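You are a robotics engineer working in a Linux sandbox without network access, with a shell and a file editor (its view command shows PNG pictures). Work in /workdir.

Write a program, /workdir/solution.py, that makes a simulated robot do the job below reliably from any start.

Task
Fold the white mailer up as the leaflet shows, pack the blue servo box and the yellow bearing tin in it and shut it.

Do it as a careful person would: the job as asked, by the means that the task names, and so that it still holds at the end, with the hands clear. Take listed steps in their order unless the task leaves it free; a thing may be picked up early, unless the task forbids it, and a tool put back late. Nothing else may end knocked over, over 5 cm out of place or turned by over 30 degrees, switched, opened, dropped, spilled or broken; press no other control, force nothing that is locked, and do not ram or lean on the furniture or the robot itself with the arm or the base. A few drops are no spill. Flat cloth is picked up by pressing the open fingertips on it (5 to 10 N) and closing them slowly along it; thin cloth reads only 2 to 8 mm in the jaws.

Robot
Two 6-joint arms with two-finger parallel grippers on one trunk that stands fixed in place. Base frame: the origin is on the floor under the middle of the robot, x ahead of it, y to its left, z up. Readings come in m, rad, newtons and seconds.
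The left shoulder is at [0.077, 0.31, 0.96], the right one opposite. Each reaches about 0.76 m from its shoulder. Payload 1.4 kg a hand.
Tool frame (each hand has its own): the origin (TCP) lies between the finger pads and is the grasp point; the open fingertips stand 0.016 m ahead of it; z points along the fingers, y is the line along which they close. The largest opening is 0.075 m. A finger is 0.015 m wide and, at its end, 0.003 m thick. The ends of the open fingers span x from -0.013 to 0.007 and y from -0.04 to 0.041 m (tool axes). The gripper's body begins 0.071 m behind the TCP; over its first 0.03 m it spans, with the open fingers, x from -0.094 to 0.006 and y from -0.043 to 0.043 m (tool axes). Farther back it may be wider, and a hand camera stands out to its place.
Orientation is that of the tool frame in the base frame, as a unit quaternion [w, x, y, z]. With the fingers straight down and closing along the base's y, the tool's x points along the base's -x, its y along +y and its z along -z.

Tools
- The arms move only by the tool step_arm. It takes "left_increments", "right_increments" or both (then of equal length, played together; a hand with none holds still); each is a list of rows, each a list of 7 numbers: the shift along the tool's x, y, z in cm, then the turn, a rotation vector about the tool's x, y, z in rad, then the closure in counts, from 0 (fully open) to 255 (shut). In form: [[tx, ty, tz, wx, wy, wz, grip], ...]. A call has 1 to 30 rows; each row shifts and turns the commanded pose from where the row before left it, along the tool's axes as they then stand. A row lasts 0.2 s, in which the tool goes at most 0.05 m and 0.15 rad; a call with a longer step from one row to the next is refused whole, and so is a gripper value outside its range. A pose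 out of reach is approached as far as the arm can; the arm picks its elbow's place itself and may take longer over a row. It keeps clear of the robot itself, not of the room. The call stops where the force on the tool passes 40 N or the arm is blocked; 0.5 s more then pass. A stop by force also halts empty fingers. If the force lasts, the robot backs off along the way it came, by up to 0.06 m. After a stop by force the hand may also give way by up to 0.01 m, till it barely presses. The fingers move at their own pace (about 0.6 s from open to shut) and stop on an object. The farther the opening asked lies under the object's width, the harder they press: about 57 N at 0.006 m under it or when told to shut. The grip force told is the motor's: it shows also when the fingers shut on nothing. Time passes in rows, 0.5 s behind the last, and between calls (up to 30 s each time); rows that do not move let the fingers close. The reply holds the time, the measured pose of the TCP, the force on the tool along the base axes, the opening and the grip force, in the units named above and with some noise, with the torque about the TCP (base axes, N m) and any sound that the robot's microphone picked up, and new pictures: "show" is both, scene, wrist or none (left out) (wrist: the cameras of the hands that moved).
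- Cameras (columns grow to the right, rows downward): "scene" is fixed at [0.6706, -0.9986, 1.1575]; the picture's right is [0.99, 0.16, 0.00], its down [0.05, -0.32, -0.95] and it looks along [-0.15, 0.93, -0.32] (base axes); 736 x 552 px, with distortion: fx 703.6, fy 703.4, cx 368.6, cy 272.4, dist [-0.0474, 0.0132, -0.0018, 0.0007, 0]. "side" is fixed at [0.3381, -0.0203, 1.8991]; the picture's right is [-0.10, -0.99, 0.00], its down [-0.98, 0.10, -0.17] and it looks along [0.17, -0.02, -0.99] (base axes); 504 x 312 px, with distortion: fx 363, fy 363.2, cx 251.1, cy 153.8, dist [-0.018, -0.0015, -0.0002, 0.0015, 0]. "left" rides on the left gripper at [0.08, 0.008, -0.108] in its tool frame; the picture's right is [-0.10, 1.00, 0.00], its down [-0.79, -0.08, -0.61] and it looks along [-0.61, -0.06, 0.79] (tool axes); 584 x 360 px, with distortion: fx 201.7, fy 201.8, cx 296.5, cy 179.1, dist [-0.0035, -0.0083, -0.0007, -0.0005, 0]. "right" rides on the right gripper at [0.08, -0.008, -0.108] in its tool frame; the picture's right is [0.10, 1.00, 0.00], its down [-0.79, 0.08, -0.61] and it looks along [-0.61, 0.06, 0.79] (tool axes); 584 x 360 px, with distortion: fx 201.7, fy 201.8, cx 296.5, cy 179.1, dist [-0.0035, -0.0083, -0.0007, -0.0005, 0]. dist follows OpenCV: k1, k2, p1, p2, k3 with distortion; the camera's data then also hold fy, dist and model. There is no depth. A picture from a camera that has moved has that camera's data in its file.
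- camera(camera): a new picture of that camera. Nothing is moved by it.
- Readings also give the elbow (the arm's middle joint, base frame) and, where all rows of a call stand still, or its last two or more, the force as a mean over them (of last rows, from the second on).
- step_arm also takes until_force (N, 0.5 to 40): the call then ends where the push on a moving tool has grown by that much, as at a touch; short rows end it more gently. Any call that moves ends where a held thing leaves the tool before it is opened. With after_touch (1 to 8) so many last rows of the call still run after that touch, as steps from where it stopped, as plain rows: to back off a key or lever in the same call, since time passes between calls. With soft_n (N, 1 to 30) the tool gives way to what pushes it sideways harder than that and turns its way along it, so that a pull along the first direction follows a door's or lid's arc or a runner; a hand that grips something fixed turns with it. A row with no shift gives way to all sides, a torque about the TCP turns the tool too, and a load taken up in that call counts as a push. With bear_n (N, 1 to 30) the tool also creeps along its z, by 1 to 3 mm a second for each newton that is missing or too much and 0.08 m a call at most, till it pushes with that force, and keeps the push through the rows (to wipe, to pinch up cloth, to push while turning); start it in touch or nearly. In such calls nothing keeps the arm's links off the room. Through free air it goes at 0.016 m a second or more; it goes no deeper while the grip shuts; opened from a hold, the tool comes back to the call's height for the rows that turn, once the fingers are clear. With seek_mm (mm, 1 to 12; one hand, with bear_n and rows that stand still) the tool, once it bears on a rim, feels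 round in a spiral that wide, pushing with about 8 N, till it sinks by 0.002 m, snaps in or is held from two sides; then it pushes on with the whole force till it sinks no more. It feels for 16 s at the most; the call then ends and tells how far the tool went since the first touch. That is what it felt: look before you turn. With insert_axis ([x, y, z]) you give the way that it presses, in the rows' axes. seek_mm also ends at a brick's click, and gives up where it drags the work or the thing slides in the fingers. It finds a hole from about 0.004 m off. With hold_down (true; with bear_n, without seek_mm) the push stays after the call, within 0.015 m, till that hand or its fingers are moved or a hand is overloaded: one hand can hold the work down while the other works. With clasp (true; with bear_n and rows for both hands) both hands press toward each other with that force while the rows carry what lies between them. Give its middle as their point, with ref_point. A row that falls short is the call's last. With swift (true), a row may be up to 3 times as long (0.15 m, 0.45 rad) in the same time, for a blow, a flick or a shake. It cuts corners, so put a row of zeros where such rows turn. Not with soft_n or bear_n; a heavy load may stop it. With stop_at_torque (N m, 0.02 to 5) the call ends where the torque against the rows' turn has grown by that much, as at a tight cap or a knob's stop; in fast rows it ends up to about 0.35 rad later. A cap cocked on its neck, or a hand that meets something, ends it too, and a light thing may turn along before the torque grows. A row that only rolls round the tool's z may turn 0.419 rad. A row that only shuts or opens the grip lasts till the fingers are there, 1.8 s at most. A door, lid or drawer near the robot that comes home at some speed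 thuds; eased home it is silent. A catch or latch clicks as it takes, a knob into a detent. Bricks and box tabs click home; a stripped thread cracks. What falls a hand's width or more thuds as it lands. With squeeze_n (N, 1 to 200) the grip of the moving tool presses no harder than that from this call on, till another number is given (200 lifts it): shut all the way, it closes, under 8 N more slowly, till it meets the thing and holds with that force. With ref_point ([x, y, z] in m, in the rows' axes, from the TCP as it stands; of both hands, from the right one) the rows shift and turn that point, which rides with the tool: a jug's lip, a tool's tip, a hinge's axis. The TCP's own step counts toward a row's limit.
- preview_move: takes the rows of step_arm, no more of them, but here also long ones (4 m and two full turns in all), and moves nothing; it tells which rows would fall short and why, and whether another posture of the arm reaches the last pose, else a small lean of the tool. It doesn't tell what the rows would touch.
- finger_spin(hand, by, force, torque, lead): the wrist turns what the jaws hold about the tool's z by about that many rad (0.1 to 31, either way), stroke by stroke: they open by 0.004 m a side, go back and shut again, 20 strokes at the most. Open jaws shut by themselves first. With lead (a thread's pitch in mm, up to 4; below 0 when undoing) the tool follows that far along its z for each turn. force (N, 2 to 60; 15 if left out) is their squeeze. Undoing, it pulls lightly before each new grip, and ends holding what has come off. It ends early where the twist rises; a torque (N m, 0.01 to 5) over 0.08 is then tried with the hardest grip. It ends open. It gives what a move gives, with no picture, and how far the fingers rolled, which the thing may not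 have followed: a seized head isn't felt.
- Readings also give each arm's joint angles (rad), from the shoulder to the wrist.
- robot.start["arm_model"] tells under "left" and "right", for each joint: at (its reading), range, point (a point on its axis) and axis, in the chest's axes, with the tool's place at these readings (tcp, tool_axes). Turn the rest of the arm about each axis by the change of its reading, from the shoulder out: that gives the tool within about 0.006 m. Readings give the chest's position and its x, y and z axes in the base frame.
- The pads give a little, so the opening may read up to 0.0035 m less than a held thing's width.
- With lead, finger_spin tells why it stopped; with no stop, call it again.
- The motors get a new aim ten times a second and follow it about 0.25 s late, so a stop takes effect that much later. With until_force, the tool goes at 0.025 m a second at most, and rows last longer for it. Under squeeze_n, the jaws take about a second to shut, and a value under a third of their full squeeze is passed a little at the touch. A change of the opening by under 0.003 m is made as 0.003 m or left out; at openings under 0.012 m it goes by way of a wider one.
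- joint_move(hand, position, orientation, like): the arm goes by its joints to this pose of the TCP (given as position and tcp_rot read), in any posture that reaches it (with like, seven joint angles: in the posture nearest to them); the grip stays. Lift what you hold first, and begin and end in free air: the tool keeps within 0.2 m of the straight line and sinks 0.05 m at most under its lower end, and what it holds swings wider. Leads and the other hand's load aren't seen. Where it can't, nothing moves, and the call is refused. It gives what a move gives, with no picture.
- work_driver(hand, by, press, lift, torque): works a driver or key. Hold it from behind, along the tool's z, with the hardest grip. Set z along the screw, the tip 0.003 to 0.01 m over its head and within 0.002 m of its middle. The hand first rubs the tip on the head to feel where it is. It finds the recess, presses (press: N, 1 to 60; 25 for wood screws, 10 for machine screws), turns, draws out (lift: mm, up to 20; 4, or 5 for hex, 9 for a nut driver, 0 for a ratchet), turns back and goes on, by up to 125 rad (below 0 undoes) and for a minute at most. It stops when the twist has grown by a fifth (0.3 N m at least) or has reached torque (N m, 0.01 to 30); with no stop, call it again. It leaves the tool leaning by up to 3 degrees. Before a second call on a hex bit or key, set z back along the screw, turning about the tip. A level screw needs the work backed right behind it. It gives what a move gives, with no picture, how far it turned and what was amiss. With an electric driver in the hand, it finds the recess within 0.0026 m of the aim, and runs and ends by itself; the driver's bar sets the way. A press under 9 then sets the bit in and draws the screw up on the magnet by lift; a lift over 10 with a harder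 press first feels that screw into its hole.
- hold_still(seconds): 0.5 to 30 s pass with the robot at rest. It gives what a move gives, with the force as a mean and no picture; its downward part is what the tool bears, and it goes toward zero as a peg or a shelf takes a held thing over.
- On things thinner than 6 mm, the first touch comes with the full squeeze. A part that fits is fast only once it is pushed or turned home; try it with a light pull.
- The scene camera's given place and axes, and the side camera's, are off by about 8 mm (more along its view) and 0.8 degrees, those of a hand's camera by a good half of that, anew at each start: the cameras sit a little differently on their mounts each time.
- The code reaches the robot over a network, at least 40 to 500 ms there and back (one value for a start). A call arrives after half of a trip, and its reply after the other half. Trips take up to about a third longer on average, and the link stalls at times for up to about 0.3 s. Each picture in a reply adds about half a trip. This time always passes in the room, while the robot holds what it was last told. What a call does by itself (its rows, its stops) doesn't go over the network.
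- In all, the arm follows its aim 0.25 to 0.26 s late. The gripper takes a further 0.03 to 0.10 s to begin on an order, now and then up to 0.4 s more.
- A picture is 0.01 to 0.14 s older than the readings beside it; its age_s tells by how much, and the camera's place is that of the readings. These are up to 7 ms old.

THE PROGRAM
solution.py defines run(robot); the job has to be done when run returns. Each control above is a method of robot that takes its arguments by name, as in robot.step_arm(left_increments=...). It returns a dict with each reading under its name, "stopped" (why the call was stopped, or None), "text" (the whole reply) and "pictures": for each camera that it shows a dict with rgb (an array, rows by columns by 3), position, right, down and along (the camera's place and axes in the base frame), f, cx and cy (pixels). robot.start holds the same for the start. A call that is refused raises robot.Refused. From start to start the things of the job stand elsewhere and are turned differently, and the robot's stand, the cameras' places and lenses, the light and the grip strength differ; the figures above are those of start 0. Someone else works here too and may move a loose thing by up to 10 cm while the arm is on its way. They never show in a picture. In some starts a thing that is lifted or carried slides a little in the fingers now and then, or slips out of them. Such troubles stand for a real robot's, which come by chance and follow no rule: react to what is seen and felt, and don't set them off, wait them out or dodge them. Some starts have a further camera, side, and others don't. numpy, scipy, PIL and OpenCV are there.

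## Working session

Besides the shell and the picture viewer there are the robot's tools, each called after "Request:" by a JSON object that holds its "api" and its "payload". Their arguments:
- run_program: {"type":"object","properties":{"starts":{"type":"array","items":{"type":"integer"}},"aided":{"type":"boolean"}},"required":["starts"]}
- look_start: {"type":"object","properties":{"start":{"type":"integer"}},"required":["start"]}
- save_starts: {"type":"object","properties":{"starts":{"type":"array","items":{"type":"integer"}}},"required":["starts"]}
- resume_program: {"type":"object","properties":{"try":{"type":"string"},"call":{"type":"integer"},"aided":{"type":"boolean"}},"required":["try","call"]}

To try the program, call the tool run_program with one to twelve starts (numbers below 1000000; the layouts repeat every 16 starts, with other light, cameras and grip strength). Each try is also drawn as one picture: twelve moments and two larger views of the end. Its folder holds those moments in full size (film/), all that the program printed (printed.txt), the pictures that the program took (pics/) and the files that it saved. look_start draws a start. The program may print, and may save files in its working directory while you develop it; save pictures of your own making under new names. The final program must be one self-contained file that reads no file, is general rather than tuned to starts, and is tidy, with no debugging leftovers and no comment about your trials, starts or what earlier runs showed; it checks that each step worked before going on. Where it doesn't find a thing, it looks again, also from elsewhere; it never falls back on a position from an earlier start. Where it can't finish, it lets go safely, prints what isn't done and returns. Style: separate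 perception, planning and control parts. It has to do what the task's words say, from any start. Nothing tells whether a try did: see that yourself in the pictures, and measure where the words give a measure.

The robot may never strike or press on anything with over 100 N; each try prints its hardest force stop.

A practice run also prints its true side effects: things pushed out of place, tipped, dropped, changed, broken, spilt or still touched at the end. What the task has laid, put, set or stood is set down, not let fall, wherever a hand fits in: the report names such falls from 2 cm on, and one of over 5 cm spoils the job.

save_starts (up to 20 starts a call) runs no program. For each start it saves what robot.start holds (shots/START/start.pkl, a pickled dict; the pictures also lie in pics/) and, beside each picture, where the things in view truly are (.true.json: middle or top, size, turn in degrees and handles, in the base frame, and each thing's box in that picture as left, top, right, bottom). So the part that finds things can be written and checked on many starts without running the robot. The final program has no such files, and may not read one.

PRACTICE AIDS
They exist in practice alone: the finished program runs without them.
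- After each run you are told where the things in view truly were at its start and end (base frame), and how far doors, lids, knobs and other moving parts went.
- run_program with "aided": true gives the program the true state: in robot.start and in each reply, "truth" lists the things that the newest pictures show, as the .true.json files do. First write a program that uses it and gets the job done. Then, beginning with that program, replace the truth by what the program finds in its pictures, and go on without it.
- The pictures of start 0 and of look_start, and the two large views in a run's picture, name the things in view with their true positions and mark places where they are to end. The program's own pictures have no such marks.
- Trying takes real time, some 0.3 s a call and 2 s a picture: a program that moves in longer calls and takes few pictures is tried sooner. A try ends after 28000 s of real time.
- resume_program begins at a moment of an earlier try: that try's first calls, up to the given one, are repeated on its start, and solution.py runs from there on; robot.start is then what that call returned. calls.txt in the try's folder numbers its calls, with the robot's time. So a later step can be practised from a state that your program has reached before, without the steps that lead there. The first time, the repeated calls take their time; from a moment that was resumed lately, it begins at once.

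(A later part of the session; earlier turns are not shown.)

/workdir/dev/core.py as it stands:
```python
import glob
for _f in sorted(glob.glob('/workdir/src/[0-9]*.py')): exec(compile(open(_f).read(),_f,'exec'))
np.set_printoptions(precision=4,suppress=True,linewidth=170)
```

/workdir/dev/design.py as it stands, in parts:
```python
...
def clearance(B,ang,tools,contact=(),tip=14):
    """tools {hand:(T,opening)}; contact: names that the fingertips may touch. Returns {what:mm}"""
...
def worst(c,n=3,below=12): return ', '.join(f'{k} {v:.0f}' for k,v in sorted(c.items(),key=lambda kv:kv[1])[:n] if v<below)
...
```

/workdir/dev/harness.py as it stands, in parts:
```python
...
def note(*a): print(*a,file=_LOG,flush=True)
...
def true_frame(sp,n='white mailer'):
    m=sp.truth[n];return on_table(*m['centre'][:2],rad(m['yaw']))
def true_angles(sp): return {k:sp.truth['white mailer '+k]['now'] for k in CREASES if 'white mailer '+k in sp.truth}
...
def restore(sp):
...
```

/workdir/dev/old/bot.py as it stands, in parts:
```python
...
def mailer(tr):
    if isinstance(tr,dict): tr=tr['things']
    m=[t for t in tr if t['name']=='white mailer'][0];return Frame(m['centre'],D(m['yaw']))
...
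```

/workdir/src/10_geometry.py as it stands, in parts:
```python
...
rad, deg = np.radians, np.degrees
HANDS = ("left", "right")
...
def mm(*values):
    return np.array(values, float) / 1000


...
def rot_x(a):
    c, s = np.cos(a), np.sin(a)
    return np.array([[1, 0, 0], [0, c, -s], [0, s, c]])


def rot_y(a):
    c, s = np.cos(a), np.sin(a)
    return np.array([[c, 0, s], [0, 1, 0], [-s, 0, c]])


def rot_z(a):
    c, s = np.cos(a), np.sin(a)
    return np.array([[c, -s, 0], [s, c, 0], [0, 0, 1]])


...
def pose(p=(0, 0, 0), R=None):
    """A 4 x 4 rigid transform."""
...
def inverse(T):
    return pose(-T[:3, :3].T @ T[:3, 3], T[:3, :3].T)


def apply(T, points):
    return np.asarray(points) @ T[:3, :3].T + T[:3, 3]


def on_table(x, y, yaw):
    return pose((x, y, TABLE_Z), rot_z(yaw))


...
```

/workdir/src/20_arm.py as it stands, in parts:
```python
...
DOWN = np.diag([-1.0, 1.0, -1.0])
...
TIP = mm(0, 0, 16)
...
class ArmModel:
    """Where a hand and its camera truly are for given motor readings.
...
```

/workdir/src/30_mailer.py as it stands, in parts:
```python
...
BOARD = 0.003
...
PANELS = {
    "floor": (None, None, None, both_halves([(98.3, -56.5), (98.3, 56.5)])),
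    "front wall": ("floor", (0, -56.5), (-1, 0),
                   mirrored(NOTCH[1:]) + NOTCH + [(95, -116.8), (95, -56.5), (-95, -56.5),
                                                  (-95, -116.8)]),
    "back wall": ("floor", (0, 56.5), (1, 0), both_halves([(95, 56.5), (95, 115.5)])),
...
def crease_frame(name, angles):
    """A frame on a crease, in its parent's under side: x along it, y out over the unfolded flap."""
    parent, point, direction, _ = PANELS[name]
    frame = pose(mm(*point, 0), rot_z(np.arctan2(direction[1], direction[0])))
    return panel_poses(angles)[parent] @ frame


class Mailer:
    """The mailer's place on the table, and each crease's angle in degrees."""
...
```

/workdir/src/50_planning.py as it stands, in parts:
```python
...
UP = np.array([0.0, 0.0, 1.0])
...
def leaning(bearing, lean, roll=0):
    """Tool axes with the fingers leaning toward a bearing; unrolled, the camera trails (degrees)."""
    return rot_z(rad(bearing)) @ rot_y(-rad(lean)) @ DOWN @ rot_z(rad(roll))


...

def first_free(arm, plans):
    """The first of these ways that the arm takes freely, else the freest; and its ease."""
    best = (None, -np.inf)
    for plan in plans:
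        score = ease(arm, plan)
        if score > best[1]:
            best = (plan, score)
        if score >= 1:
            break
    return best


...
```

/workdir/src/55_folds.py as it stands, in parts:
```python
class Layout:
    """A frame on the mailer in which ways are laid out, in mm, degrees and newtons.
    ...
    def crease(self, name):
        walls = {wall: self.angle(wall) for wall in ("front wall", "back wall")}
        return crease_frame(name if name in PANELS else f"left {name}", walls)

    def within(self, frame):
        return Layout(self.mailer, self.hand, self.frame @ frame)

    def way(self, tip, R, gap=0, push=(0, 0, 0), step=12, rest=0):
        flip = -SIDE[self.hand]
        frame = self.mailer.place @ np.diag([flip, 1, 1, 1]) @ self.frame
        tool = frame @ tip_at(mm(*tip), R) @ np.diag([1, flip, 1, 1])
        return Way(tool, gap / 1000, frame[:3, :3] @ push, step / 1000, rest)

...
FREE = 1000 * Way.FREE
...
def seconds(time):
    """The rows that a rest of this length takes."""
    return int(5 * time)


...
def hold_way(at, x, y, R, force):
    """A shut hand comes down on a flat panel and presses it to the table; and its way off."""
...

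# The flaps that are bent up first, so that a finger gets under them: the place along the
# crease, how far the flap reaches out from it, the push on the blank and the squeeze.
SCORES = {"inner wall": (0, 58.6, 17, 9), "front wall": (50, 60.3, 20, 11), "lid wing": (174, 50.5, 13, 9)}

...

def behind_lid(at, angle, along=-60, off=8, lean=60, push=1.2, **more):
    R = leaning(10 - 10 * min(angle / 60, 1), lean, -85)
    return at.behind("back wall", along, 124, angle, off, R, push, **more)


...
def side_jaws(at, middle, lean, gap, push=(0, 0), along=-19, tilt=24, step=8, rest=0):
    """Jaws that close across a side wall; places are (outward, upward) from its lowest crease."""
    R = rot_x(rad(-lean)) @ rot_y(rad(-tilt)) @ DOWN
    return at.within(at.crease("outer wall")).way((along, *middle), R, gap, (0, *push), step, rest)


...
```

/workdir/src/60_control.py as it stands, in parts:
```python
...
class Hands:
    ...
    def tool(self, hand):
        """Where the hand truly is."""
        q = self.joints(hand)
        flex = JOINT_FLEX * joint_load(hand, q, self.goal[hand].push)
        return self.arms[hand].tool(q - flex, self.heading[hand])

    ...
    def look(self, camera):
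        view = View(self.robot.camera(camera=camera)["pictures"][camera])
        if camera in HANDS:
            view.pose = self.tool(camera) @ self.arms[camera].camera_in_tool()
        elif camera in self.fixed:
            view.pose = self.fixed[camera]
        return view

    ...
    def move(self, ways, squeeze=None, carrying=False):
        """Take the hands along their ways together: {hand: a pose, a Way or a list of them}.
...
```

```bash
cd /workdir; python3 - <<'E'
s=open('src/55_folds.py').read()
a=s.index('SCORES = {');b=s.index('def behind_lid')
s=s[:a]+'''SCORES = {"inner wall": (0, 58.6, 15, 8), "front wall": (50, 60.3, 17, 10), "lid wing": (181, 50.5, 13, 7)}


def score_way(at, flap, tilts, flip):
    """One finger holds the blank down behind a crease while the other takes the flap's edge up.

    The hand's tilt along the crease goes from the first value to the second as it turns.
    """
    along, width, press, _ = SCORES[flap]
    at, wide = at.within(at.crease(flap)), min(width + 17, 75)

    def jaws(turn, gap, press=0, z=0, inward=0, **pace):
        R = rot_y(rad(np.interp(turn, (16, 45), tilts))) @ rot_z(np.pi * flip) @ DOWN
        heel, turn = [along, (width - wide) / 2 - 4 - inward, 3 + z], rot_x(rad(turn))
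        return at.way(heel + turn @ [0, wide / 2 + 4, 6.3 * abs(R[2, 0])], turn @ R, gap, (0, 0, -press), **pace)

    return [jaws(-3, wide, z=60, step=FREE), jaws(-3, wide, z=25, step=25), jaws(-3, wide, 1, step=8),
            jaws(-3, wide, press, rest=1), jaws(-3, width - 20, press, inward=2, rest=7),
            *[jaws(turn, width - 20, press, inward=4, step=7) for turn in (6, 16)],
            jaws(45, width - 20, 0.8 * press, inward=4, rest=seconds(3)),
            jaws(45, 75, 3, step=20, rest=2), jaws(45, 75, z=30, step=20), jaws(24, 75, z=70, step=FREE)]


def plan_score(arm, at, flap):
    """The way to bend a flap up with the hand as upright as its reach allows."""
    tilts = sorted(((first, last) for first in range(-30, 31, 5) for last in range(-45, 46, 5) if abs(last - first) < 35),
                   key=lambda tilts: abs(tilts[0]) + 0.6 * abs(tilts[1] - tilts[0]))
    return first_free(arm, (score_way(at, flap, pair, flip) for pair in tilts for flip in (0, 1)), 1.6)[0]


'''+s[b:]
open('src/55_folds.py','w').write(s)
s=open('src/50_planning.py').read()
s=s.replace("def first_free(arm, plans):","def first_free(arm, plans, enough=1.0):").replace("        if score >= 1:\n            break\n    return best","        if score >= enough:\n            break\n    return best")
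open('src/50_planning.py','w').write(s)
E
cat > dev/x.py <<'E'
CFG.update(verbose=False)
def tips(hands,h,C):
    w=hands.width(h);s=np.sign((C[:3,:3].T@hands.tool(h)[:3,1])[1]);f=lambda t:np.round(apply(inverse(C)@hands.tool(h),t)*1000,1)
    return f(TIP-[0,s*w/2,0]),f(TIP+[0,s*w/2,0])[1:]
def main(sp):
    job,name=restore(sp);H=job.hands
    for h,flap in(('left','lid wing'),('right','lid wing'),('left','front wall')):
        job.look();at=job.at(h);t=time.process_time();way=plan_score(H.arms[h],at,flap);cr=flap if flap in PANELS else h+' '+flap
        note(flap,round(time.process_time()-t,1),[round(deg(np.arcsin((inverse(job.mailer.place@crease_frame(cr,{}))@way[k].tool)[0,2]))) for k in(2,7)])
        for k,part in enumerate([way[:5],way[5:7],way[7:8],way[8:]]):
            job.move(h,part,SCORES[flap][-1] if k==0 else None);C=H.W@true_frame(sp)@crease_frame(cr,{})
            note(k,*tips(H,h,C),round(H.width(h)*1000,1),H.reply[h+'_gripper_force'],np.round(C[:3,:3].T@H.reply[h+'_contact_force']),round(true_angles(sp)[cr]))
E
dev/mk dev/x.py
```

```text
(no output)
```

Request:
{"api": "resume_program", "payload": {"try": "080_start5", "call": 79, "aided": true}}

```text
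start 5: the program ran to its end; ended at 211 s after 28 calls; force stops 0; side effects: none; picture: runs/082_start5/film.png
truly, at the start (base frame, m): white mailer middle [0.458, -0.053, 0.741], turned -25.0 degrees; blue servo box middle [0.44, 0.354, 0.75], turned 57.0 degrees; white mailer inside top [0.46, -0.05, 0.743], turned -25.0 degrees; yellow bearing tin middle [0.436, -0.272, 0.748], turned -144.0 degrees; white mailer left inner wall middle [0.283, 0.028, 0.741], turned to 0.0 degrees (shut 90.0, open 0.0); white mailer left wall top middle [0.312, 0.014, 0.741], turned to 0.0 degrees (shut 90.0, open 0.0); white mailer left outer wall middle [0.342, 0.0, 0.741], turned to -0.0 degrees (shut 90.0, open 0.0); white mailer left back ear middle [0.385, 0.074, 0.741], turned to 0.0 degrees (shut 90.0, open 0.0); white mailer left front ear middle [0.314, -0.08, 0.741], turned to -0.0 degrees (shut 90.0, open 0.0); white mailer left lid wing middle [0.431, 0.148, 0.741], turned to 0.0 degrees (shut 90.0, open 0.0); white mailer back wall middle [0.494, 0.025, 0.741], turned to -0.0 degrees (shut 90.0, open 0.0); white mailer lid middle [0.529, 0.101, 0.741], turned to -0.0 degrees (shut 90.0, open 0.0); white mailer front wall middle [0.422, -0.131, 0.741], turned to 0.0 degrees (shut 90.0, open 0.0); white mailer tuck flap middle [0.563, 0.175, 0.741], turned to -0.0 degrees (shut 90.0, open 0.0); white mailer right back ear middle [0.602, -0.027, 0.741], turned to 0.0 degrees (shut 90.0, open 0.0); white mailer right lid wing middle [0.628, 0.056, 0.741], turned to 0.0 degrees (shut 90.0, open 0.0)
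truly, at the end (base frame, m): white mailer middle [0.394, -0.01, 0.742], turned -90.0 degrees; blue servo box middle [0.442, 0.411, 0.75], turned 16.0 degrees; white mailer inside top [0.398, -0.01, 0.743], turned -90.0 degrees; yellow bearing tin middle [0.436, -0.424, 0.748], turned -94.0 degrees; white mailer front wall middle [0.308, -0.01, 0.746], turned to 8.2 degrees (shut 90.0, open 0.0); white mailer left front ear middle [0.309, 0.11, 0.746], turned to 0.0 degrees (shut 90.0, open 0.0); white mailer right inner wall middle [0.394, -0.203, 0.742], turned to 0.0 degrees (shut 90.0, open 0.0); white mailer left outer wall middle [0.394, 0.118, 0.742], turned to 0.3 degrees (shut 90.0, open 0.0); white mailer right wall top middle [0.394, -0.171, 0.742], turned to 0.0 degrees (shut 90.0, open 0.0); white mailer right outer wall middle [0.394, -0.138, 0.742], turned to 0.0 degrees (shut 90.0, open 0.0); white mailer left wall top middle [0.394, 0.151, 0.742], turned to 0.0 degrees (shut 90.0, open 0.0); white mailer right front ear middle [0.31, -0.13, 0.746], turned to 0.1 degrees (shut 90.0, open 0.0); white mailer left inner wall middle [0.394, 0.183, 0.742], turned to 0.0 degrees (shut 90.0, open 0.0); white mailer back wall middle [0.48, -0.01, 0.742], turned to -0.0 degrees (shut 90.0, open 0.0); white mailer right back ear middle [0.479, -0.13, 0.742], turned to 0.1 degrees (shut 90.0, open 0.0); white mailer left back ear middle [0.478, 0.11, 0.742], turned to 0.2 degrees (shut 90.0, open 0.0)
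truly, parts that move: white mailer left inner wall turns from 90 (shut) to 0 (open) degrees: 0 at the start, 0 to 0 on the way, 0 at the end; white mailer left wall top turns from 90 (shut) to 0 (open) degrees: 0 at the start, 0 to 0 on the way, 0 at the end; white mailer left outer wall turns from 90 (shut) to 0 (open) degrees: -0 at the start, -0 to 0.4 on the way, 0.3 at the end; white mailer left back ear turns from 90 (shut) to 0 (open) degrees: 0 at the start, 0 to 0.2 on the way, 0.2 at the end; white mailer left front ear turns from 90 (shut) to 0 (open) degrees: -0 at the start, -0 to -0 on the way, 0 at the end; white mailer left lid wing turns from 90 (shut) to 0 (open) degrees: 0 at the start, 0 to 20.6 on the way, 11.4 at the end; white mailer back wall turns from 90 (shut) to 0 (open) degrees: -0 at the start, -0.1 to -0 on the way, -0 at the end; white mailer lid turns from 90 (shut) to 0 (open) degrees: -0 at the start, -0 to -0 on the way, 0 at the end
```

Request:
{"api": "resume_program", "payload": {"try": "080_start12", "call": 79, "aided": true}}

```text
start 12: the program ran to its end; ended at 244 s after 28 calls; force stops 0; side effects: none; picture: runs/083_start12/film.png
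truly, at the start (base frame, m): white mailer middle [0.427, 0.054, 0.741], turned -139.0 degrees; blue servo box middle [0.4, 0.32, 0.75], turned 137.0 degrees; white mailer inside top [0.43, 0.051, 0.743], turned -139.0 degrees; yellow bearing tin middle [0.501, -0.326, 0.748], turned 18.0 degrees; white mailer right inner wall middle [0.281, -0.073, 0.741], turned to 0.0 degrees (shut 90.0, open 0.0); white mailer front wall middle [0.371, 0.118, 0.741], turned to 0.0 degrees (shut 90.0, open 0.0); white mailer right wall top middle [0.306, -0.052, 0.741], turned to 0.0 degrees (shut 90.0, open 0.0); white mailer right front ear middle [0.281, 0.039, 0.741], turned to -0.0 degrees (shut 90.0, open 0.0); white mailer right outer wall middle [0.331, -0.03, 0.741], turned to -0.0 degrees (shut 90.0, open 0.0); white mailer right back ear middle [0.392, -0.089, 0.741], turned to 0.0 degrees (shut 90.0, open 0.0); white mailer right lid wing middle [0.457, -0.147, 0.741], turned to 0.0 degrees (shut 90.0, open 0.0); white mailer left front ear middle [0.463, 0.196, 0.741], turned to -0.0 degrees (shut 90.0, open 0.0); white mailer back wall middle [0.484, -0.011, 0.741], turned to -0.0 degrees (shut 90.0, open 0.0); white mailer left outer wall middle [0.524, 0.137, 0.741], turned to -0.0 degrees (shut 90.0, open 0.0); white mailer lid middle [0.539, -0.075, 0.741], turned to -0.0 degrees (shut 90.0, open 0.0); white mailer left wall top middle [0.549, 0.159, 0.741], turned to 0.0 degrees (shut 90.0, open 0.0)
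truly, at the end (base frame, m): white mailer middle [0.383, -0.008, 0.742], turned -92.0 degrees; blue servo box middle [0.4, 0.411, 0.75], turned -161.0 degrees; white mailer inside top [0.387, -0.008, 0.743], turned -92.0 degrees; yellow bearing tin middle [0.493, -0.418, 0.748], turned 60.0 degrees; white mailer front wall middle [0.298, -0.005, 0.747], turned to 11.6 degrees (shut 90.0, open 0.0); white mailer left front ear middle [0.303, 0.114, 0.747], turned to 0.1 degrees (shut 90.0, open 0.0); white mailer left outer wall middle [0.387, 0.12, 0.742], turned to 0.2 degrees (shut 90.0, open 0.0); white mailer right inner wall middle [0.377, -0.201, 0.742], turned to 0.0 degrees (shut 90.0, open 0.0); white mailer right wall top middle [0.378, -0.169, 0.742], turned to 0.0 degrees (shut 90.0, open 0.0); white mailer left wall top middle [0.388, 0.153, 0.742], turned to 0.3 degrees (shut 90.0, open 0.0); white mailer right outer wall middle [0.379, -0.136, 0.742], turned to 0.0 degrees (shut 90.0, open 0.0); white mailer right front ear middle [0.295, -0.125, 0.747], turned to 0.1 degrees (shut 90.0, open 0.0); white mailer left inner wall middle [0.389, 0.185, 0.742], turned to 0.0 degrees (shut 90.0, open 0.0); white mailer back wall middle [0.469, -0.011, 0.742], turned to -0.0 degrees (shut 90.0, open 0.0); white mailer left back ear middle [0.471, 0.109, 0.742], turned to 0.2 degrees (shut 90.0, open 0.0); white mailer right back ear middle [0.464, -0.131, 0.742], turned to 0.1 degrees (shut 90.0, open 0.0)
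truly, parts that move: white mailer right inner wall turns from 90 (shut) to 0 (open) degrees: 0 at the start, 0 to 0 on the way, 0 at the end; white mailer front wall turns from 90 (shut) to 0 (open) degrees: 0 at the start, 0 to 19.9 on the way, 11.6 at the end; white mailer right wall top turns from 90 (shut) to 0 (open) degrees: 0 at the start, 0 to 0 on the way, 0 at the end; white mailer right front ear turns from 90 (shut) to 0 (open) degrees: -0 at the start, -0 to 0.1 on the way, 0.1 at the end; white mailer right outer wall turns from 90 (shut) to 0 (open) degrees: -0 at the start, -0 to 0.1 on the way, 0 at the end; white mailer right back ear turns from 90 (shut) to 0 (open) degrees: 0 at the start, 0 to 0.1 on the way, 0.1 at the end; white mailer right lid wing turns from 90 (shut) to 0 (open) degrees: 0 at the start, 0 to 0.6 on the way, 0.6 at the end; white mailer left front ear turns from 90 (shut) to 0 (open) degrees: -0 at the start, -0 to 0.1 on the way, 0.1 at the end
```

```bash
cd /workdir; dev/lg 2
```

```text
#### 082_start5
resumed /workdir/runs/080_start5/ck_prepare.pkl 0.001
LOOK 84 : @394,-7,-90
lid wing 0.2 [25, 40]
0 [179.9 -11. 7.5] [48.3 4.9] 59.4 7.0 [-3. 2. 16.] 0
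1 [179.4 -10.7 8.4] [43.4 22.8] 56.0 6.3 [-3. 4. 14.] 21
2 [177.9 -6.7 10.5] [14.4 31.7] 29.9 0.0 [2. -1. 9.] 11
3 [181.1 -13.6 72.8] [54.9 103.5] 75.1 0.1 [-1. 2. -1.] 11
LOOK 93 main: LLW=11 @393,-7,-90
lid wing 0.2 [-25, -40]
0 [-176. -7.5 10.5] [53. 8.] 60.6 3.9 [3. 2. 16.] 0
1 [-175.9 -6.6 11.1] [23.2 18.2] 30.7 0.1 [5. 2. 14.] 1
2 [-174.2 -10.1 12.4] [11.5 33.5] 30.2 0.1 [-2. -2. 10.] 1
3 [-178.7 -16.6 76.6] [51.7 107. ] 74.8 0.1 [-8. -5. -1.] 1
LOOK 102 main: @395,-10,-90
front wall 0.1 [0, -25]
0 [47.2 -2.9 4.5] [57.1 1.9] 60.0 6.7 [1. 3. 20.] 0
1 [49.3 -0.8 5.3] [54.6 21.2] 57.7 9.1 [1. 5. 17.] 19
2 [51.6 -0.1 7.1] [29.2 36.1] 41.2 0.2 [-0. 4. 11.] 8
3 [50.5 -7.5 75.4] [61.1 106. ] 75.1 0.1 [-1. -2. -2.] 8
END FW=8 LLW=11 @394,-10,-90 calls 107 real 52 from 17:33:48
#### 083_start12
resumed /workdir/runs/080_start12/ck_prepare.pkl 0.0006
LOOK 84 : @381,-4,-91
lid wing 0.4 [25, 40]
0 [182.1 -10.1 11.7] [50.3 9.5] 60.4 7.7 [-4. 2. 17.] 0
1 [181.3 -9.5 12.4] [45.6 27.7] 57.2 7.4 [-0. 2. 14.] 22
2 [178.6 -0.3 13.4] [31.1 46.5] 45.6 5.2 [-3. 4. 13.] 48
3 [185.1 -9.9 83.8] [58.4 113.3] 74.4 0.1 [6. -3. 0.] 22
LOOK 93 main: LLW=22 @381,-6,-92
lid wing 0.3 [-25, -40]
0 [-174.9 -7.9 11.1] [54.9 8.4] 62.8 4.9 [1. 0. 18.] 0
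1 [-174.6 -7.8 12.1] [21. 18.8] 29.6 0.1 [5. 4. 15.] 1
2 [-174.1 -10.3 14.3] [11. 34.6] 29.4 0.0 [2. 2. 11.] 1
3 [-178.1 -13.8 72. ] [54.5 103. ] 75.0 0.1 [-2. -1. -2.] 1
LOOK 102 main: @382,-8,-92
front wall 0.3 [-10, -40]
0 [48.3 -4.9 8.3] [57.8 5.8] 62.8 7.4 [0. 3. 22.] 0
1 [48.8 -2.3 9.2] [55.6 26.2] 60.4 10.8 [1. 6. 19.] 20
2 [50.9 -0.6 12.2] [27.6 40.5] 40.0 0.1 [-0. 4. 12.] 12
3 [49.2 -9.7 75.5] [58.9 105.7] 75.0 0.0 [-2. -5. -0.] 12
END FW=12 LLW=22 @383,-8,-92 calls 107 real 55 from 17:36:46
```

```bash
cd /workdir/dev; cat > t.py <<'E'
from design import *
import core
polar=core.polar
arms={h:ArmModel(h,np.eye(4)) for h in HANDS}
def tipT(sign,a): h=mm(0,56.5*sign,1.5);return pose(h,rot_x(rad(-sign*a)))@pose(-h)
for sign in(-1,1):
  out=[]
  for along in(-sign*35,-sign*20):
   for lean in(45,55):
    for tilt in(-30,-15,0,15,30,45):
        worstc={}
        for x in(.37,.41):
          m=Mailer(on_table(x,0,rad(-90)),{'left inner wall':90-lean,'right inner wall':24})
          for a in(0,25,45):
            at=Layout(m,'left').within(tipT(sign,a));w=side_jaws(at,[66,1.5]+polar(35,90-lean),lean,0,along=along,tilt=tilt)
            ang={**m.angles,'front wall' if sign<0 else 'back wall':a}
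            c=clearance(m.place@tipT(sign,a),ang,{'left':(w.tool,.003)},contact=('left inner wall',),tip=40)
            c.pop('l:left inner wall',0)
            for k,v in c.items(): worstc[k]=min(worstc.get(k,99),v)
        out.append((min(worstc.values()),along,lean,tilt,worst(worstc,3,40)))
  for o in sorted(out,reverse=True)[:5]: print(sign,round(o[0]),*o[1:])
E
python3 t.py
```

```text
-1 34 35 45 0 l:left wall top 34, l:left outer wall 38
-1 33 20 45 0 l:shelf 33, l:left wall top 34, l:left outer wall 38
-1 23 35 45 -15 l:table 23, l:left wall top 32, l:left outer wall 37
-1 23 20 45 -15 l:table 23, l:left wall top 32, l:left outer wall 37
-1 22 35 55 0 l:table 22, l:left wall top 34, l:left outer wall 39
1 27 -20 45 30 l:shelf 27, l:left wall top 30, l:table 32
1 26 -35 45 15 l:reach 26, l:left wall top 32, l:shelf 36
1 22 -20 45 15 l:reach 22, l:left wall top 32, l:left outer wall 37
1 20 -20 55 15 l:table 20, l:left wall top 32, l:left outer wall 38
1 20 -35 55 15 l:table 20, l:left wall top 32, l:shelf 36
```

```bash
cd /workdir; python3 - <<'E'
s=open('src/55_folds.py').read()
a=s.index('# The flaps that are bent up first');b=s.index('def behind_lid')
s=s[:a].rstrip()+'''


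def score_way(at, tilt, flip):
    """One finger holds the blank down behind an inner wall's crease while the other takes its edge up."""
    at, R = at.within(at.crease("inner wall")), rot_y(rad(tilt)) @ rot_z(np.pi * flip) @ DOWN

    def jaws(turn, gap, press=0, z=0, inward=0, **pace):
        heel, turn = [0, -12 - inward, 3 + z], rot_x(rad(turn))
        return at.way(heel + turn @ [0, 41.5, 6.3 * abs(R[2, 0])], turn @ R, gap, (0, 0, -press), **pace)

    return [jaws(-3, 75, z=60, step=FREE), jaws(-3, 75, z=25, step=25), jaws(-3, 75, 1, step=8), jaws(-3, 75, 16, rest=1),
            jaws(-3, 38, 16, inward=2, rest=7), jaws(48, 38, 16, inward=4, rest=seconds(3)),
            jaws(48, 75, 3, step=20, rest=2), jaws(48, 75, z=30, step=20), jaws(24, 75, z=70, step=FREE)]


def plan_score(arm, at):
    """The way to bend an inner wall up with the hand as upright as its reach allows."""
    return first_free(arm, (score_way(at, tilt, flip) for tilt in sorted(range(-35, 36, 5), key=abs) for flip in (0, 1)))[0]


def flap_grip(at, wall="front wall", angle=0, **pace):
    """The jaws on the raised inner wall, when the blank is tipped up about a wall's crease."""
    crease = at.crease(wall) @ pose(UP * BOARD / 2)
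    return side_jaws(at.within(crease @ pose(R=rot_x(rad(-angle))) @ inverse(crease)), (90, 25), 45, 0, along=0, tilt=13, **pace)


def flap_hold_way(at):
    """A hand grips the raised inner wall of the flat blank; and its way off."""
    def jaws(middle, lean, gap, **pace):
        return side_jaws(at, middle, lean, gap, along=0, tilt=13, **pace)

    return ([jaws((145, 75), 50, 34, step=FREE), jaws((142, 38), 55, 34, step=20), jaws((140, 23), 55, 34, rest=1),
             jaws((98, 22), 55, 34, rest=1), jaws((93, 23), 50, 20), flap_grip(at, rest=5)],
            [jaws((93, 24), 50, 34, rest=2), jaws((140, 45), 52, 34, step=15), jaws((150, 85), 50, 34, step=25)])


def tipping_way(at, wall):
    """While a wall is held to the table the blank is tipped up, which bends that wall's crease.

    Returns the way up and half back, and the way down for when the wall is let go.
    """
    return ([*[flap_grip(at, wall, angle, step=15) for angle in (17, 34)], flap_grip(at, wall, 52, step=15, rest=seconds(2.5)),
             flap_grip(at, wall, 38, step=15), flap_grip(at, wall, 24, step=15)],
            [flap_grip(at, wall, 12, step=15), flap_grip(at, step=15)])


'''+s[b:]
open('src/55_folds.py','w').write(s)
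E
cd dev; cat > t.py <<'E'
from design import *
import core,itertools
polar=core.polar
def tipT(sign,a): h=mm(0,56.5*sign,1.5);return pose(h,rot_x(rad(-sign*a)))@pose(-h)
for sign,wall in((-1,'front wall'),(1,'back wall')):
    for tilt in(13,):
        W={}
        for x in(.33,.37,.41):
          m=Mailer(on_table(x,0,rad(-90)),{'left inner wall':45,'right inner wall':24})
          for a in(0,25,52):
            w=flap_grip(Layout(m,'left'),wall,a);c=clearance(m.place@tipT(sign,a),{**m.angles,wall:a},{'left':(w.tool,.003)},contact=('left inner wall',),tip=40);c.pop('l:left inner wall',0)
            print(wall,x,a,worst(c,3,22))
    out=[]
    for xx,b,l,r in itertools.product((-55,),(0,25,50,-25),(10,22,34),(-85,-40,0,40,85)):
        W={}
        for x in(.34,.41):
          m=Mailer(on_table(x,0,rad(-90)),{'left inner wall':45,'right inner wall':24,'front wall':24*(sign>0)})
          h=hold_way(Layout(m,'right'),xx,92*sign,leaning(b,l,r),15)[0][-1]
          for a in(52,):
            w=flap_grip(Layout(m,'left'),wall,a);c=clearance(m.place@tipT(sign,a),{**m.angles,wall:a},{'right':(h.tool,0)},contact=(wall,),tip=30);c.pop('r:'+wall,0);c.pop('r:table')
            for k,v in c.items(): W[k]=min(W.get(k,99),v)
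        out.append((round(min(W.values()))-l/5,xx,b,l,r,worst(W,3,40)))
    for o in sorted(out,reverse=True)[:6]: print(wall,*o)
E
python3 t.py
```

```text
front wall 0.33 0 
front wall 0.33 25 l:shelf -9
front wall 0.33 52 l:reach -135, l:shelf -19, l:table -11
front wall 0.37 0 
front wall 0.37 25 
front wall 0.37 52 l:reach -63, l:table -11, l:shelf 1
front wall 0.41 0 
front wall 0.41 25 
front wall 0.41 52 l:reach -20, l:table -11, l:shelf 17
front wall 28.0 -55 0 10 0 r:floor 30, r:right front ear 32, r:right outer wall 39
front wall 24.6 -55 0 22 0 r:floor 29, r:right front ear 31, r:right outer wall 31
front wall 24.0 -55 50 10 40 r:shelf 26, r:floor 29, r:right front ear 31
front wall 14.0 -55 25 10 0 r:shelf 16, r:floor 20, r:back wall 26
front wall 13.0 -55 -25 10 -40 r:floor 15, r:back wall 27, r:right outer wall 31
front wall 9.0 -55 -25 10 0 r:shelf 11, r:floor 28, r:right inner wall 29
back wall 0.33 0 
back wall 0.33 25 
back wall 0.33 52 l:table 19
back wall 0.37 0 
back wall 0.37 25 
back wall 0.37 52 l:reach 1, l:table 19
back wall 0.41 0 
back wall 0.41 25 
back wall 0.41 52 l:reach -66, l:table 19
back wall 16.0 -55 50 10 40 r:lid 18, r:floor 21, r:right back ear 31
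back wall 16.0 -55 0 10 0 r:lid 18, r:floor 30, r:right back ear 32
back wall 14.0 -55 25 10 0 r:lid 16, r:floor 28, r:right inner wall 29
back wall 14.0 -55 -25 10 0 r:lid 16, r:floor 20, r:front wall 26
back wall 13.6 -55 0 22 0 r:lid 18, r:floor 29, r:right back ear 31
back wall 13.0 -55 25 10 40 r:floor 15, r:lid 17, r:front wall 27
```

```bash
cd /workdir/dev; cat > t.py <<'E'
from design import *
import core,itertools
polar=core.polar
def tipT(sign,a): h=mm(0,56.5*sign,1.5);return pose(h,rot_x(rad(-sign*a)))@pose(-h)
for sign,wall in((-1,'front wall'),(1,'back wall')):
  for x in(.32,.35,.38,.41):
    out=[]
    for along,lean,tilt in itertools.product((-sign*36,-sign*18),(38,45),range(-30,46,8)):
          W={};m=Mailer(on_table(x,0,rad(-90)),{'left inner wall':90-lean,'right inner wall':24})
          for a in(0,48):
            w=side_jaws(Layout(m,'left').within(tipT(sign,a)),[66,1.5]+polar(33,90-lean),lean,0,along=along,tilt=tilt)
            c=clearance(m.place@tipT(sign,a),{**m.angles,wall:a},{'left':(w.tool,.003)},contact=('left inner wall',),tip=40);c.pop('l:left inner wall',0)
            for k,v in c.items(): W[k]=min(W.get(k,99),v)
          out.append((round(min(W.values())),along,lean,tilt,worst(W,2,30)))
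    for o in sorted(out,reverse=True)[:3]: print(wall,x,*o)
E
python3 t.py
```

```text
front wall 0.32 12 36 45 -22 l:table 12, l:shelf 17
front wall 0.32 9 36 38 -30 l:table 9, l:shelf 20
front wall 0.32 8 18 38 -30 l:shelf 8, l:table 9
front wall 0.35 26 36 45 -6 l:shelf 26
front wall 0.35 25 36 38 -14 l:shelf 25
front wall 0.35 23 36 45 -14 l:table 23
front wall 0.38 31 36 45 2 
front wall 0.38 31 36 45 -6 
front wall 0.38 31 36 38 2 
front wall 0.41 31 36 45 2 
front wall 0.41 31 36 45 -6 
front wall 0.41 31 36 38 2 
back wall 0.32 13 -18 45 10 l:shelf 13
back wall 0.32 13 -18 38 10 l:shelf 13
back wall 0.32 9 -36 45 2 l:reach 9, l:shelf 14
back wall 0.35 27 -18 45 18 l:shelf 27, l:left wall top 30
back wall 0.35 27 -18 38 18 l:shelf 27, l:left wall top 30
back wall 0.35 25 -36 45 10 l:shelf 25, l:reach 27
back wall 0.38 30 -18 45 18 l:left wall top 30
back wall 0.38 30 -18 38 18 l:left wall top 30
back wall 0.38 30 -36 45 18 l:left wall top 30
back wall 0.41 29 -18 45 26 l:left wall top 29
back wall 0.41 29 -18 38 26 l:left wall top 29
back wall 0.41 29 -36 45 26 l:left wall top 29
```

```bash
cd /workdir; ls runs/080_start7 | head -20; tail -3 runs/080_start7/calls.txt | cut -c1-900; grep -rh "out of reach" runs/*/log.txt runs/*/printed.txt 2>/dev/null | cut -c1-420 | sort -u | sed -n '1,40p' | awk 'length>200' | head -5
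```

```text
calls.txt
film
film.png
log.txt
pics
printed.txt
shots.pkl
solution.py
9 16.2 s step_arm
10 16.3 s camera
11 20.6 s step_arm
  #72  left hand out of reach, approached as far as the arm can: row 1 (row 1: the arm would meet the robot's body; short by 0.009 m and 0.035 rad) right hand out of reach, approached as far as the arm can: row 1 (row 1: the arm would meet the robot's body; short by 0.004 m and 0.017 rad)
  #73  left hand out of reach, approached as far as the arm can: row 1 (row 1: the arm would meet the robot's body; short by 0.014 m and 0.052 rad) right hand out of reach, approached as far as the arm can: row 1 (row 1: the arm would meet the robot's body; short by 0.01 m and 0.035 rad)
  #74  left hand out of reach, approached as far as the arm can: row 1 (row 1: the arm would meet the robot's body; short by 0.01 m and 0.035 rad) right hand out of reach, approached as far as the arm can: row 1 (row 1: the arm would meet the robot's body; short by 0.009 m and 0.017 rad)
  #75  left hand out of reach, approached as far as the arm can: row 1 (row 1: the arm would meet the robot's body; short by 0.012 m and 0.035 rad) right hand out of reach, approached as far as the arm can: row 1 (row 1: the arm would meet the robot's body; short by 0.01 m and 0.035 rad)
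  #76  left hand out of reach, approached as far as the arm can: row 1 (row 1: the arm would meet the robot's body; short by 0.012 m and 0.035 rad) right hand out of reach, approached as far as the arm can: row 1 (row 1: the arm would meet the robot's body; short by 0.009 m and 0.035 rad)
```

View /workdir/runs/080_start3/film.png

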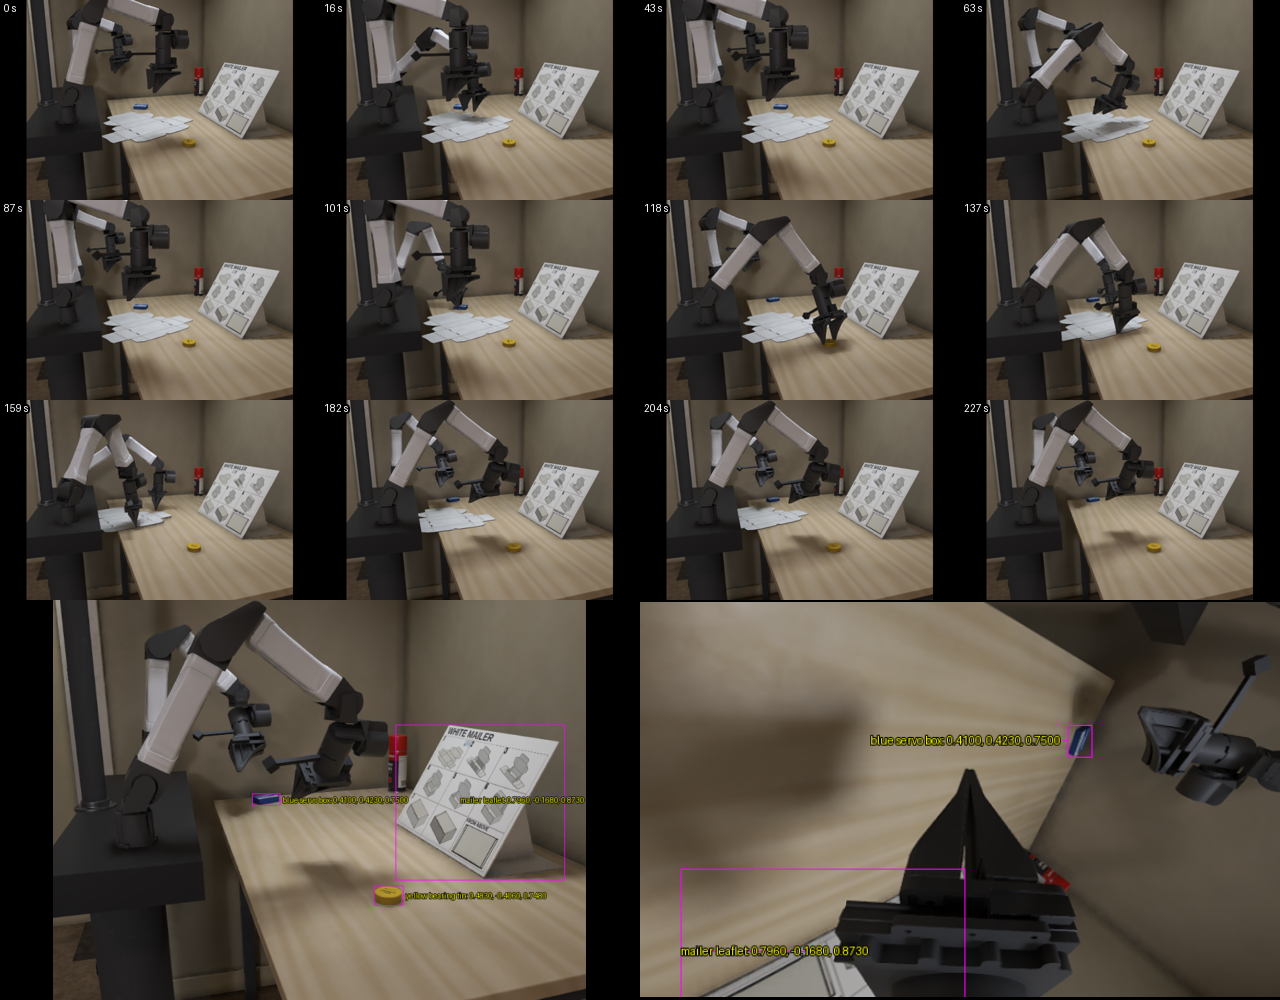

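```bash
cd /workdir; cat dev/dry.py
```

```text
"""dry run: the job's moves against the clearance model"""
from design import *
import sys,inspect
from scipy.spatial.transform import Rotation
seat=pose(mm(80,0,-108))
def note(*a): pass
class Dry(Hands):
    def __init__(s):
        s.arms={h:ArmModel(h,seat) for h in HANDS};s.goal={h:Way(park_pose(h),.075) for h in HANDS};s.fixed={};s.clicks=0;s.log=[]
    def tool(s,h): return s.goal[h].tool
    def look(s,c): return None
    def grips(s,*a): return True
    def move(s,ways,squeeze=None,carrying=False):
        if not ways: return
        ways={h:[w if isinstance(w,Way) else Way(w) for w in(v if isinstance(v,list) else [v])] for h,v in ways.items()}
        fr=[f.function for f in inspect.stack(0)[1:5] if f.function not in('move','<lambda>','achieve','bend')]
        job=s.job;before=dict(job.mailer.angles);name='/'.join(fr[:2])
        for k in range(max(map(len,ways.values()))):
            leg={h:v[k:k+1] for h,v in ways.items() if k<len(v)};d=s._fill_in(leg)
            for i in range(len(next(iter(d.values())))):
                for h in d: s.goal[h]=d[h][i]
                s.log.append((name,k,{h:(s.goal[h].tool,s.goal[h].opening) for h in HANDS},{h:leg[h][0].step for h in leg},job.phase))
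        s.clicks+=1
        if fr[0] in EFFECT or fr[0]=='act' or name in EFFECT: job.effect(name,fr[0],list(ways))
EFFECT={'lift_lid':{'back wall':60},'back_wall':{'back wall':85},'front_wall':{'front wall':81},'crease_tuck':{'tuck flap':36},'lift':{'outer wall':36,'inner wall':24},'crease':{'outer wall':19,'wall top':55,'inner wall':13},
 'roll':{'outer wall':90,'wall top':85,'inner wall':95,'front wall':88,'back wall':89,'front ear':90,'back ear':90},'hold/wings':{'lid wing':103},'close':{'lid':90}}
class Tb:
    def room(s,p): return np.ones(np.shape(p)[:-1])
class DJ(Job):
    def __init__(s,B):
        s.hands=Dry();s.hands.job=s;s.ways_off={};s.locked=set();s.mailer=Mailer(B);s.table=Tb();s.A={};s.states=[{}];s.phase=0
    def place_mailer(s,*a): pass
    def find(s,t,h=None): return on_table(.42,.42*(1 if 'blue' in t.name else -1),0)
    def effect(s,name,f,hs):
        for h in hs:
            e=EFFECT.get(name,EFFECT.get(f))
            if name=='act/score': e={'inner wall':21} if s.mailer.angles['left inner wall']<1 else {'front wall':23} if s.mailer.angles['front wall']<1 else {'lid wing':24}
            if name=='act/fold_ears': e={'front ear':84,'back ear':80,'front wall':73,'back wall':73} if not s.locked else {'front ear':90,'back ear':88}
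            if f=='roll' and h=='left' and not s.locked: continue
            s.A.update({k if k in PANELS else f'{h} {k}':v for k,v in e.items()})
    def sense(s,v):
        s.states.append(dict(s.A));s.phase+=1;return Mailer(s.mailer.place,s.A)
def dry(B):
    j=DJ(B)
    for n,f in j.steps()[2:]: f()
    return j
def groups(j):
    import itertools
    return [(k,list(g)) for k,g in itertools.groupby(j.hands.log,key=lambda e:(e[0],tuple(e[3]),e[4]))]
if __name__=='__main__':
  if sys.argv[1]=='clear':
    B=P_(*eval(sys.argv[2]));j=dry(B);print('rows',len(j.hands.log))
    for (name,hs,ph),g in groups(j):
        out={}
        for _,k,tools,steps,_ in g[::1]:
            c=[clearance(B,j.states[min(p,len(j.states)-1)],tools) for p in((ph,ph+1) if max(steps.values())>=.02 else(ph,))]
            for w in c[0]:
                if w!='hands' and w[0] not in [h[0] for h in steps]: continue
                if w.split(':')[-1] in PANELS:
                    if max(steps.values())<.02 and not(any(t in w for t in('lid','tuck')) and 5<ph<17): continue
                    v=max(x.get(w,99) for x in c)
                else: v=c[0][w]
                if v<out.get(w,(9,))[0]: out[w]=(round(v),k)
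        print(name,[h[0] for h in hs],len(g),dict(sorted(out.items(),key=lambda kv:kv[1])[:5]))
  else:
    for P in eval(sys.argv[2]):
        j=dry(P_(*P));out={}
        for (name,hs,ph),g in groups(j):
            for _,k,tools,steps,_ in g:
                for h in steps:
                    q=backward(h,tools[h][0]);m=np.minimum(q-JOINT_LOW,JOINT_HIGH-q);c=apply(tools[h][0],HAND_CORNERS);b=np.maximum(c[:,0]-SHELF_X,c[:,2]-SHELF_Z).min()*1000
                    for key,v,t in((f'q{m.argmin()+1}',-deg(gap(tools[h][0],j.hands.arms[h].within_reach(tools[h][0]))[1]),-3),('body',b,12)):
                        key=f'{name.split("/")[0] if name[:3] not in("act","hol","rel") else name}{ph} {h[0]} {key}'
                        if v<out.get(key,(t,))[0]: out[key]=(round(v),k)
        print(P,out)
```

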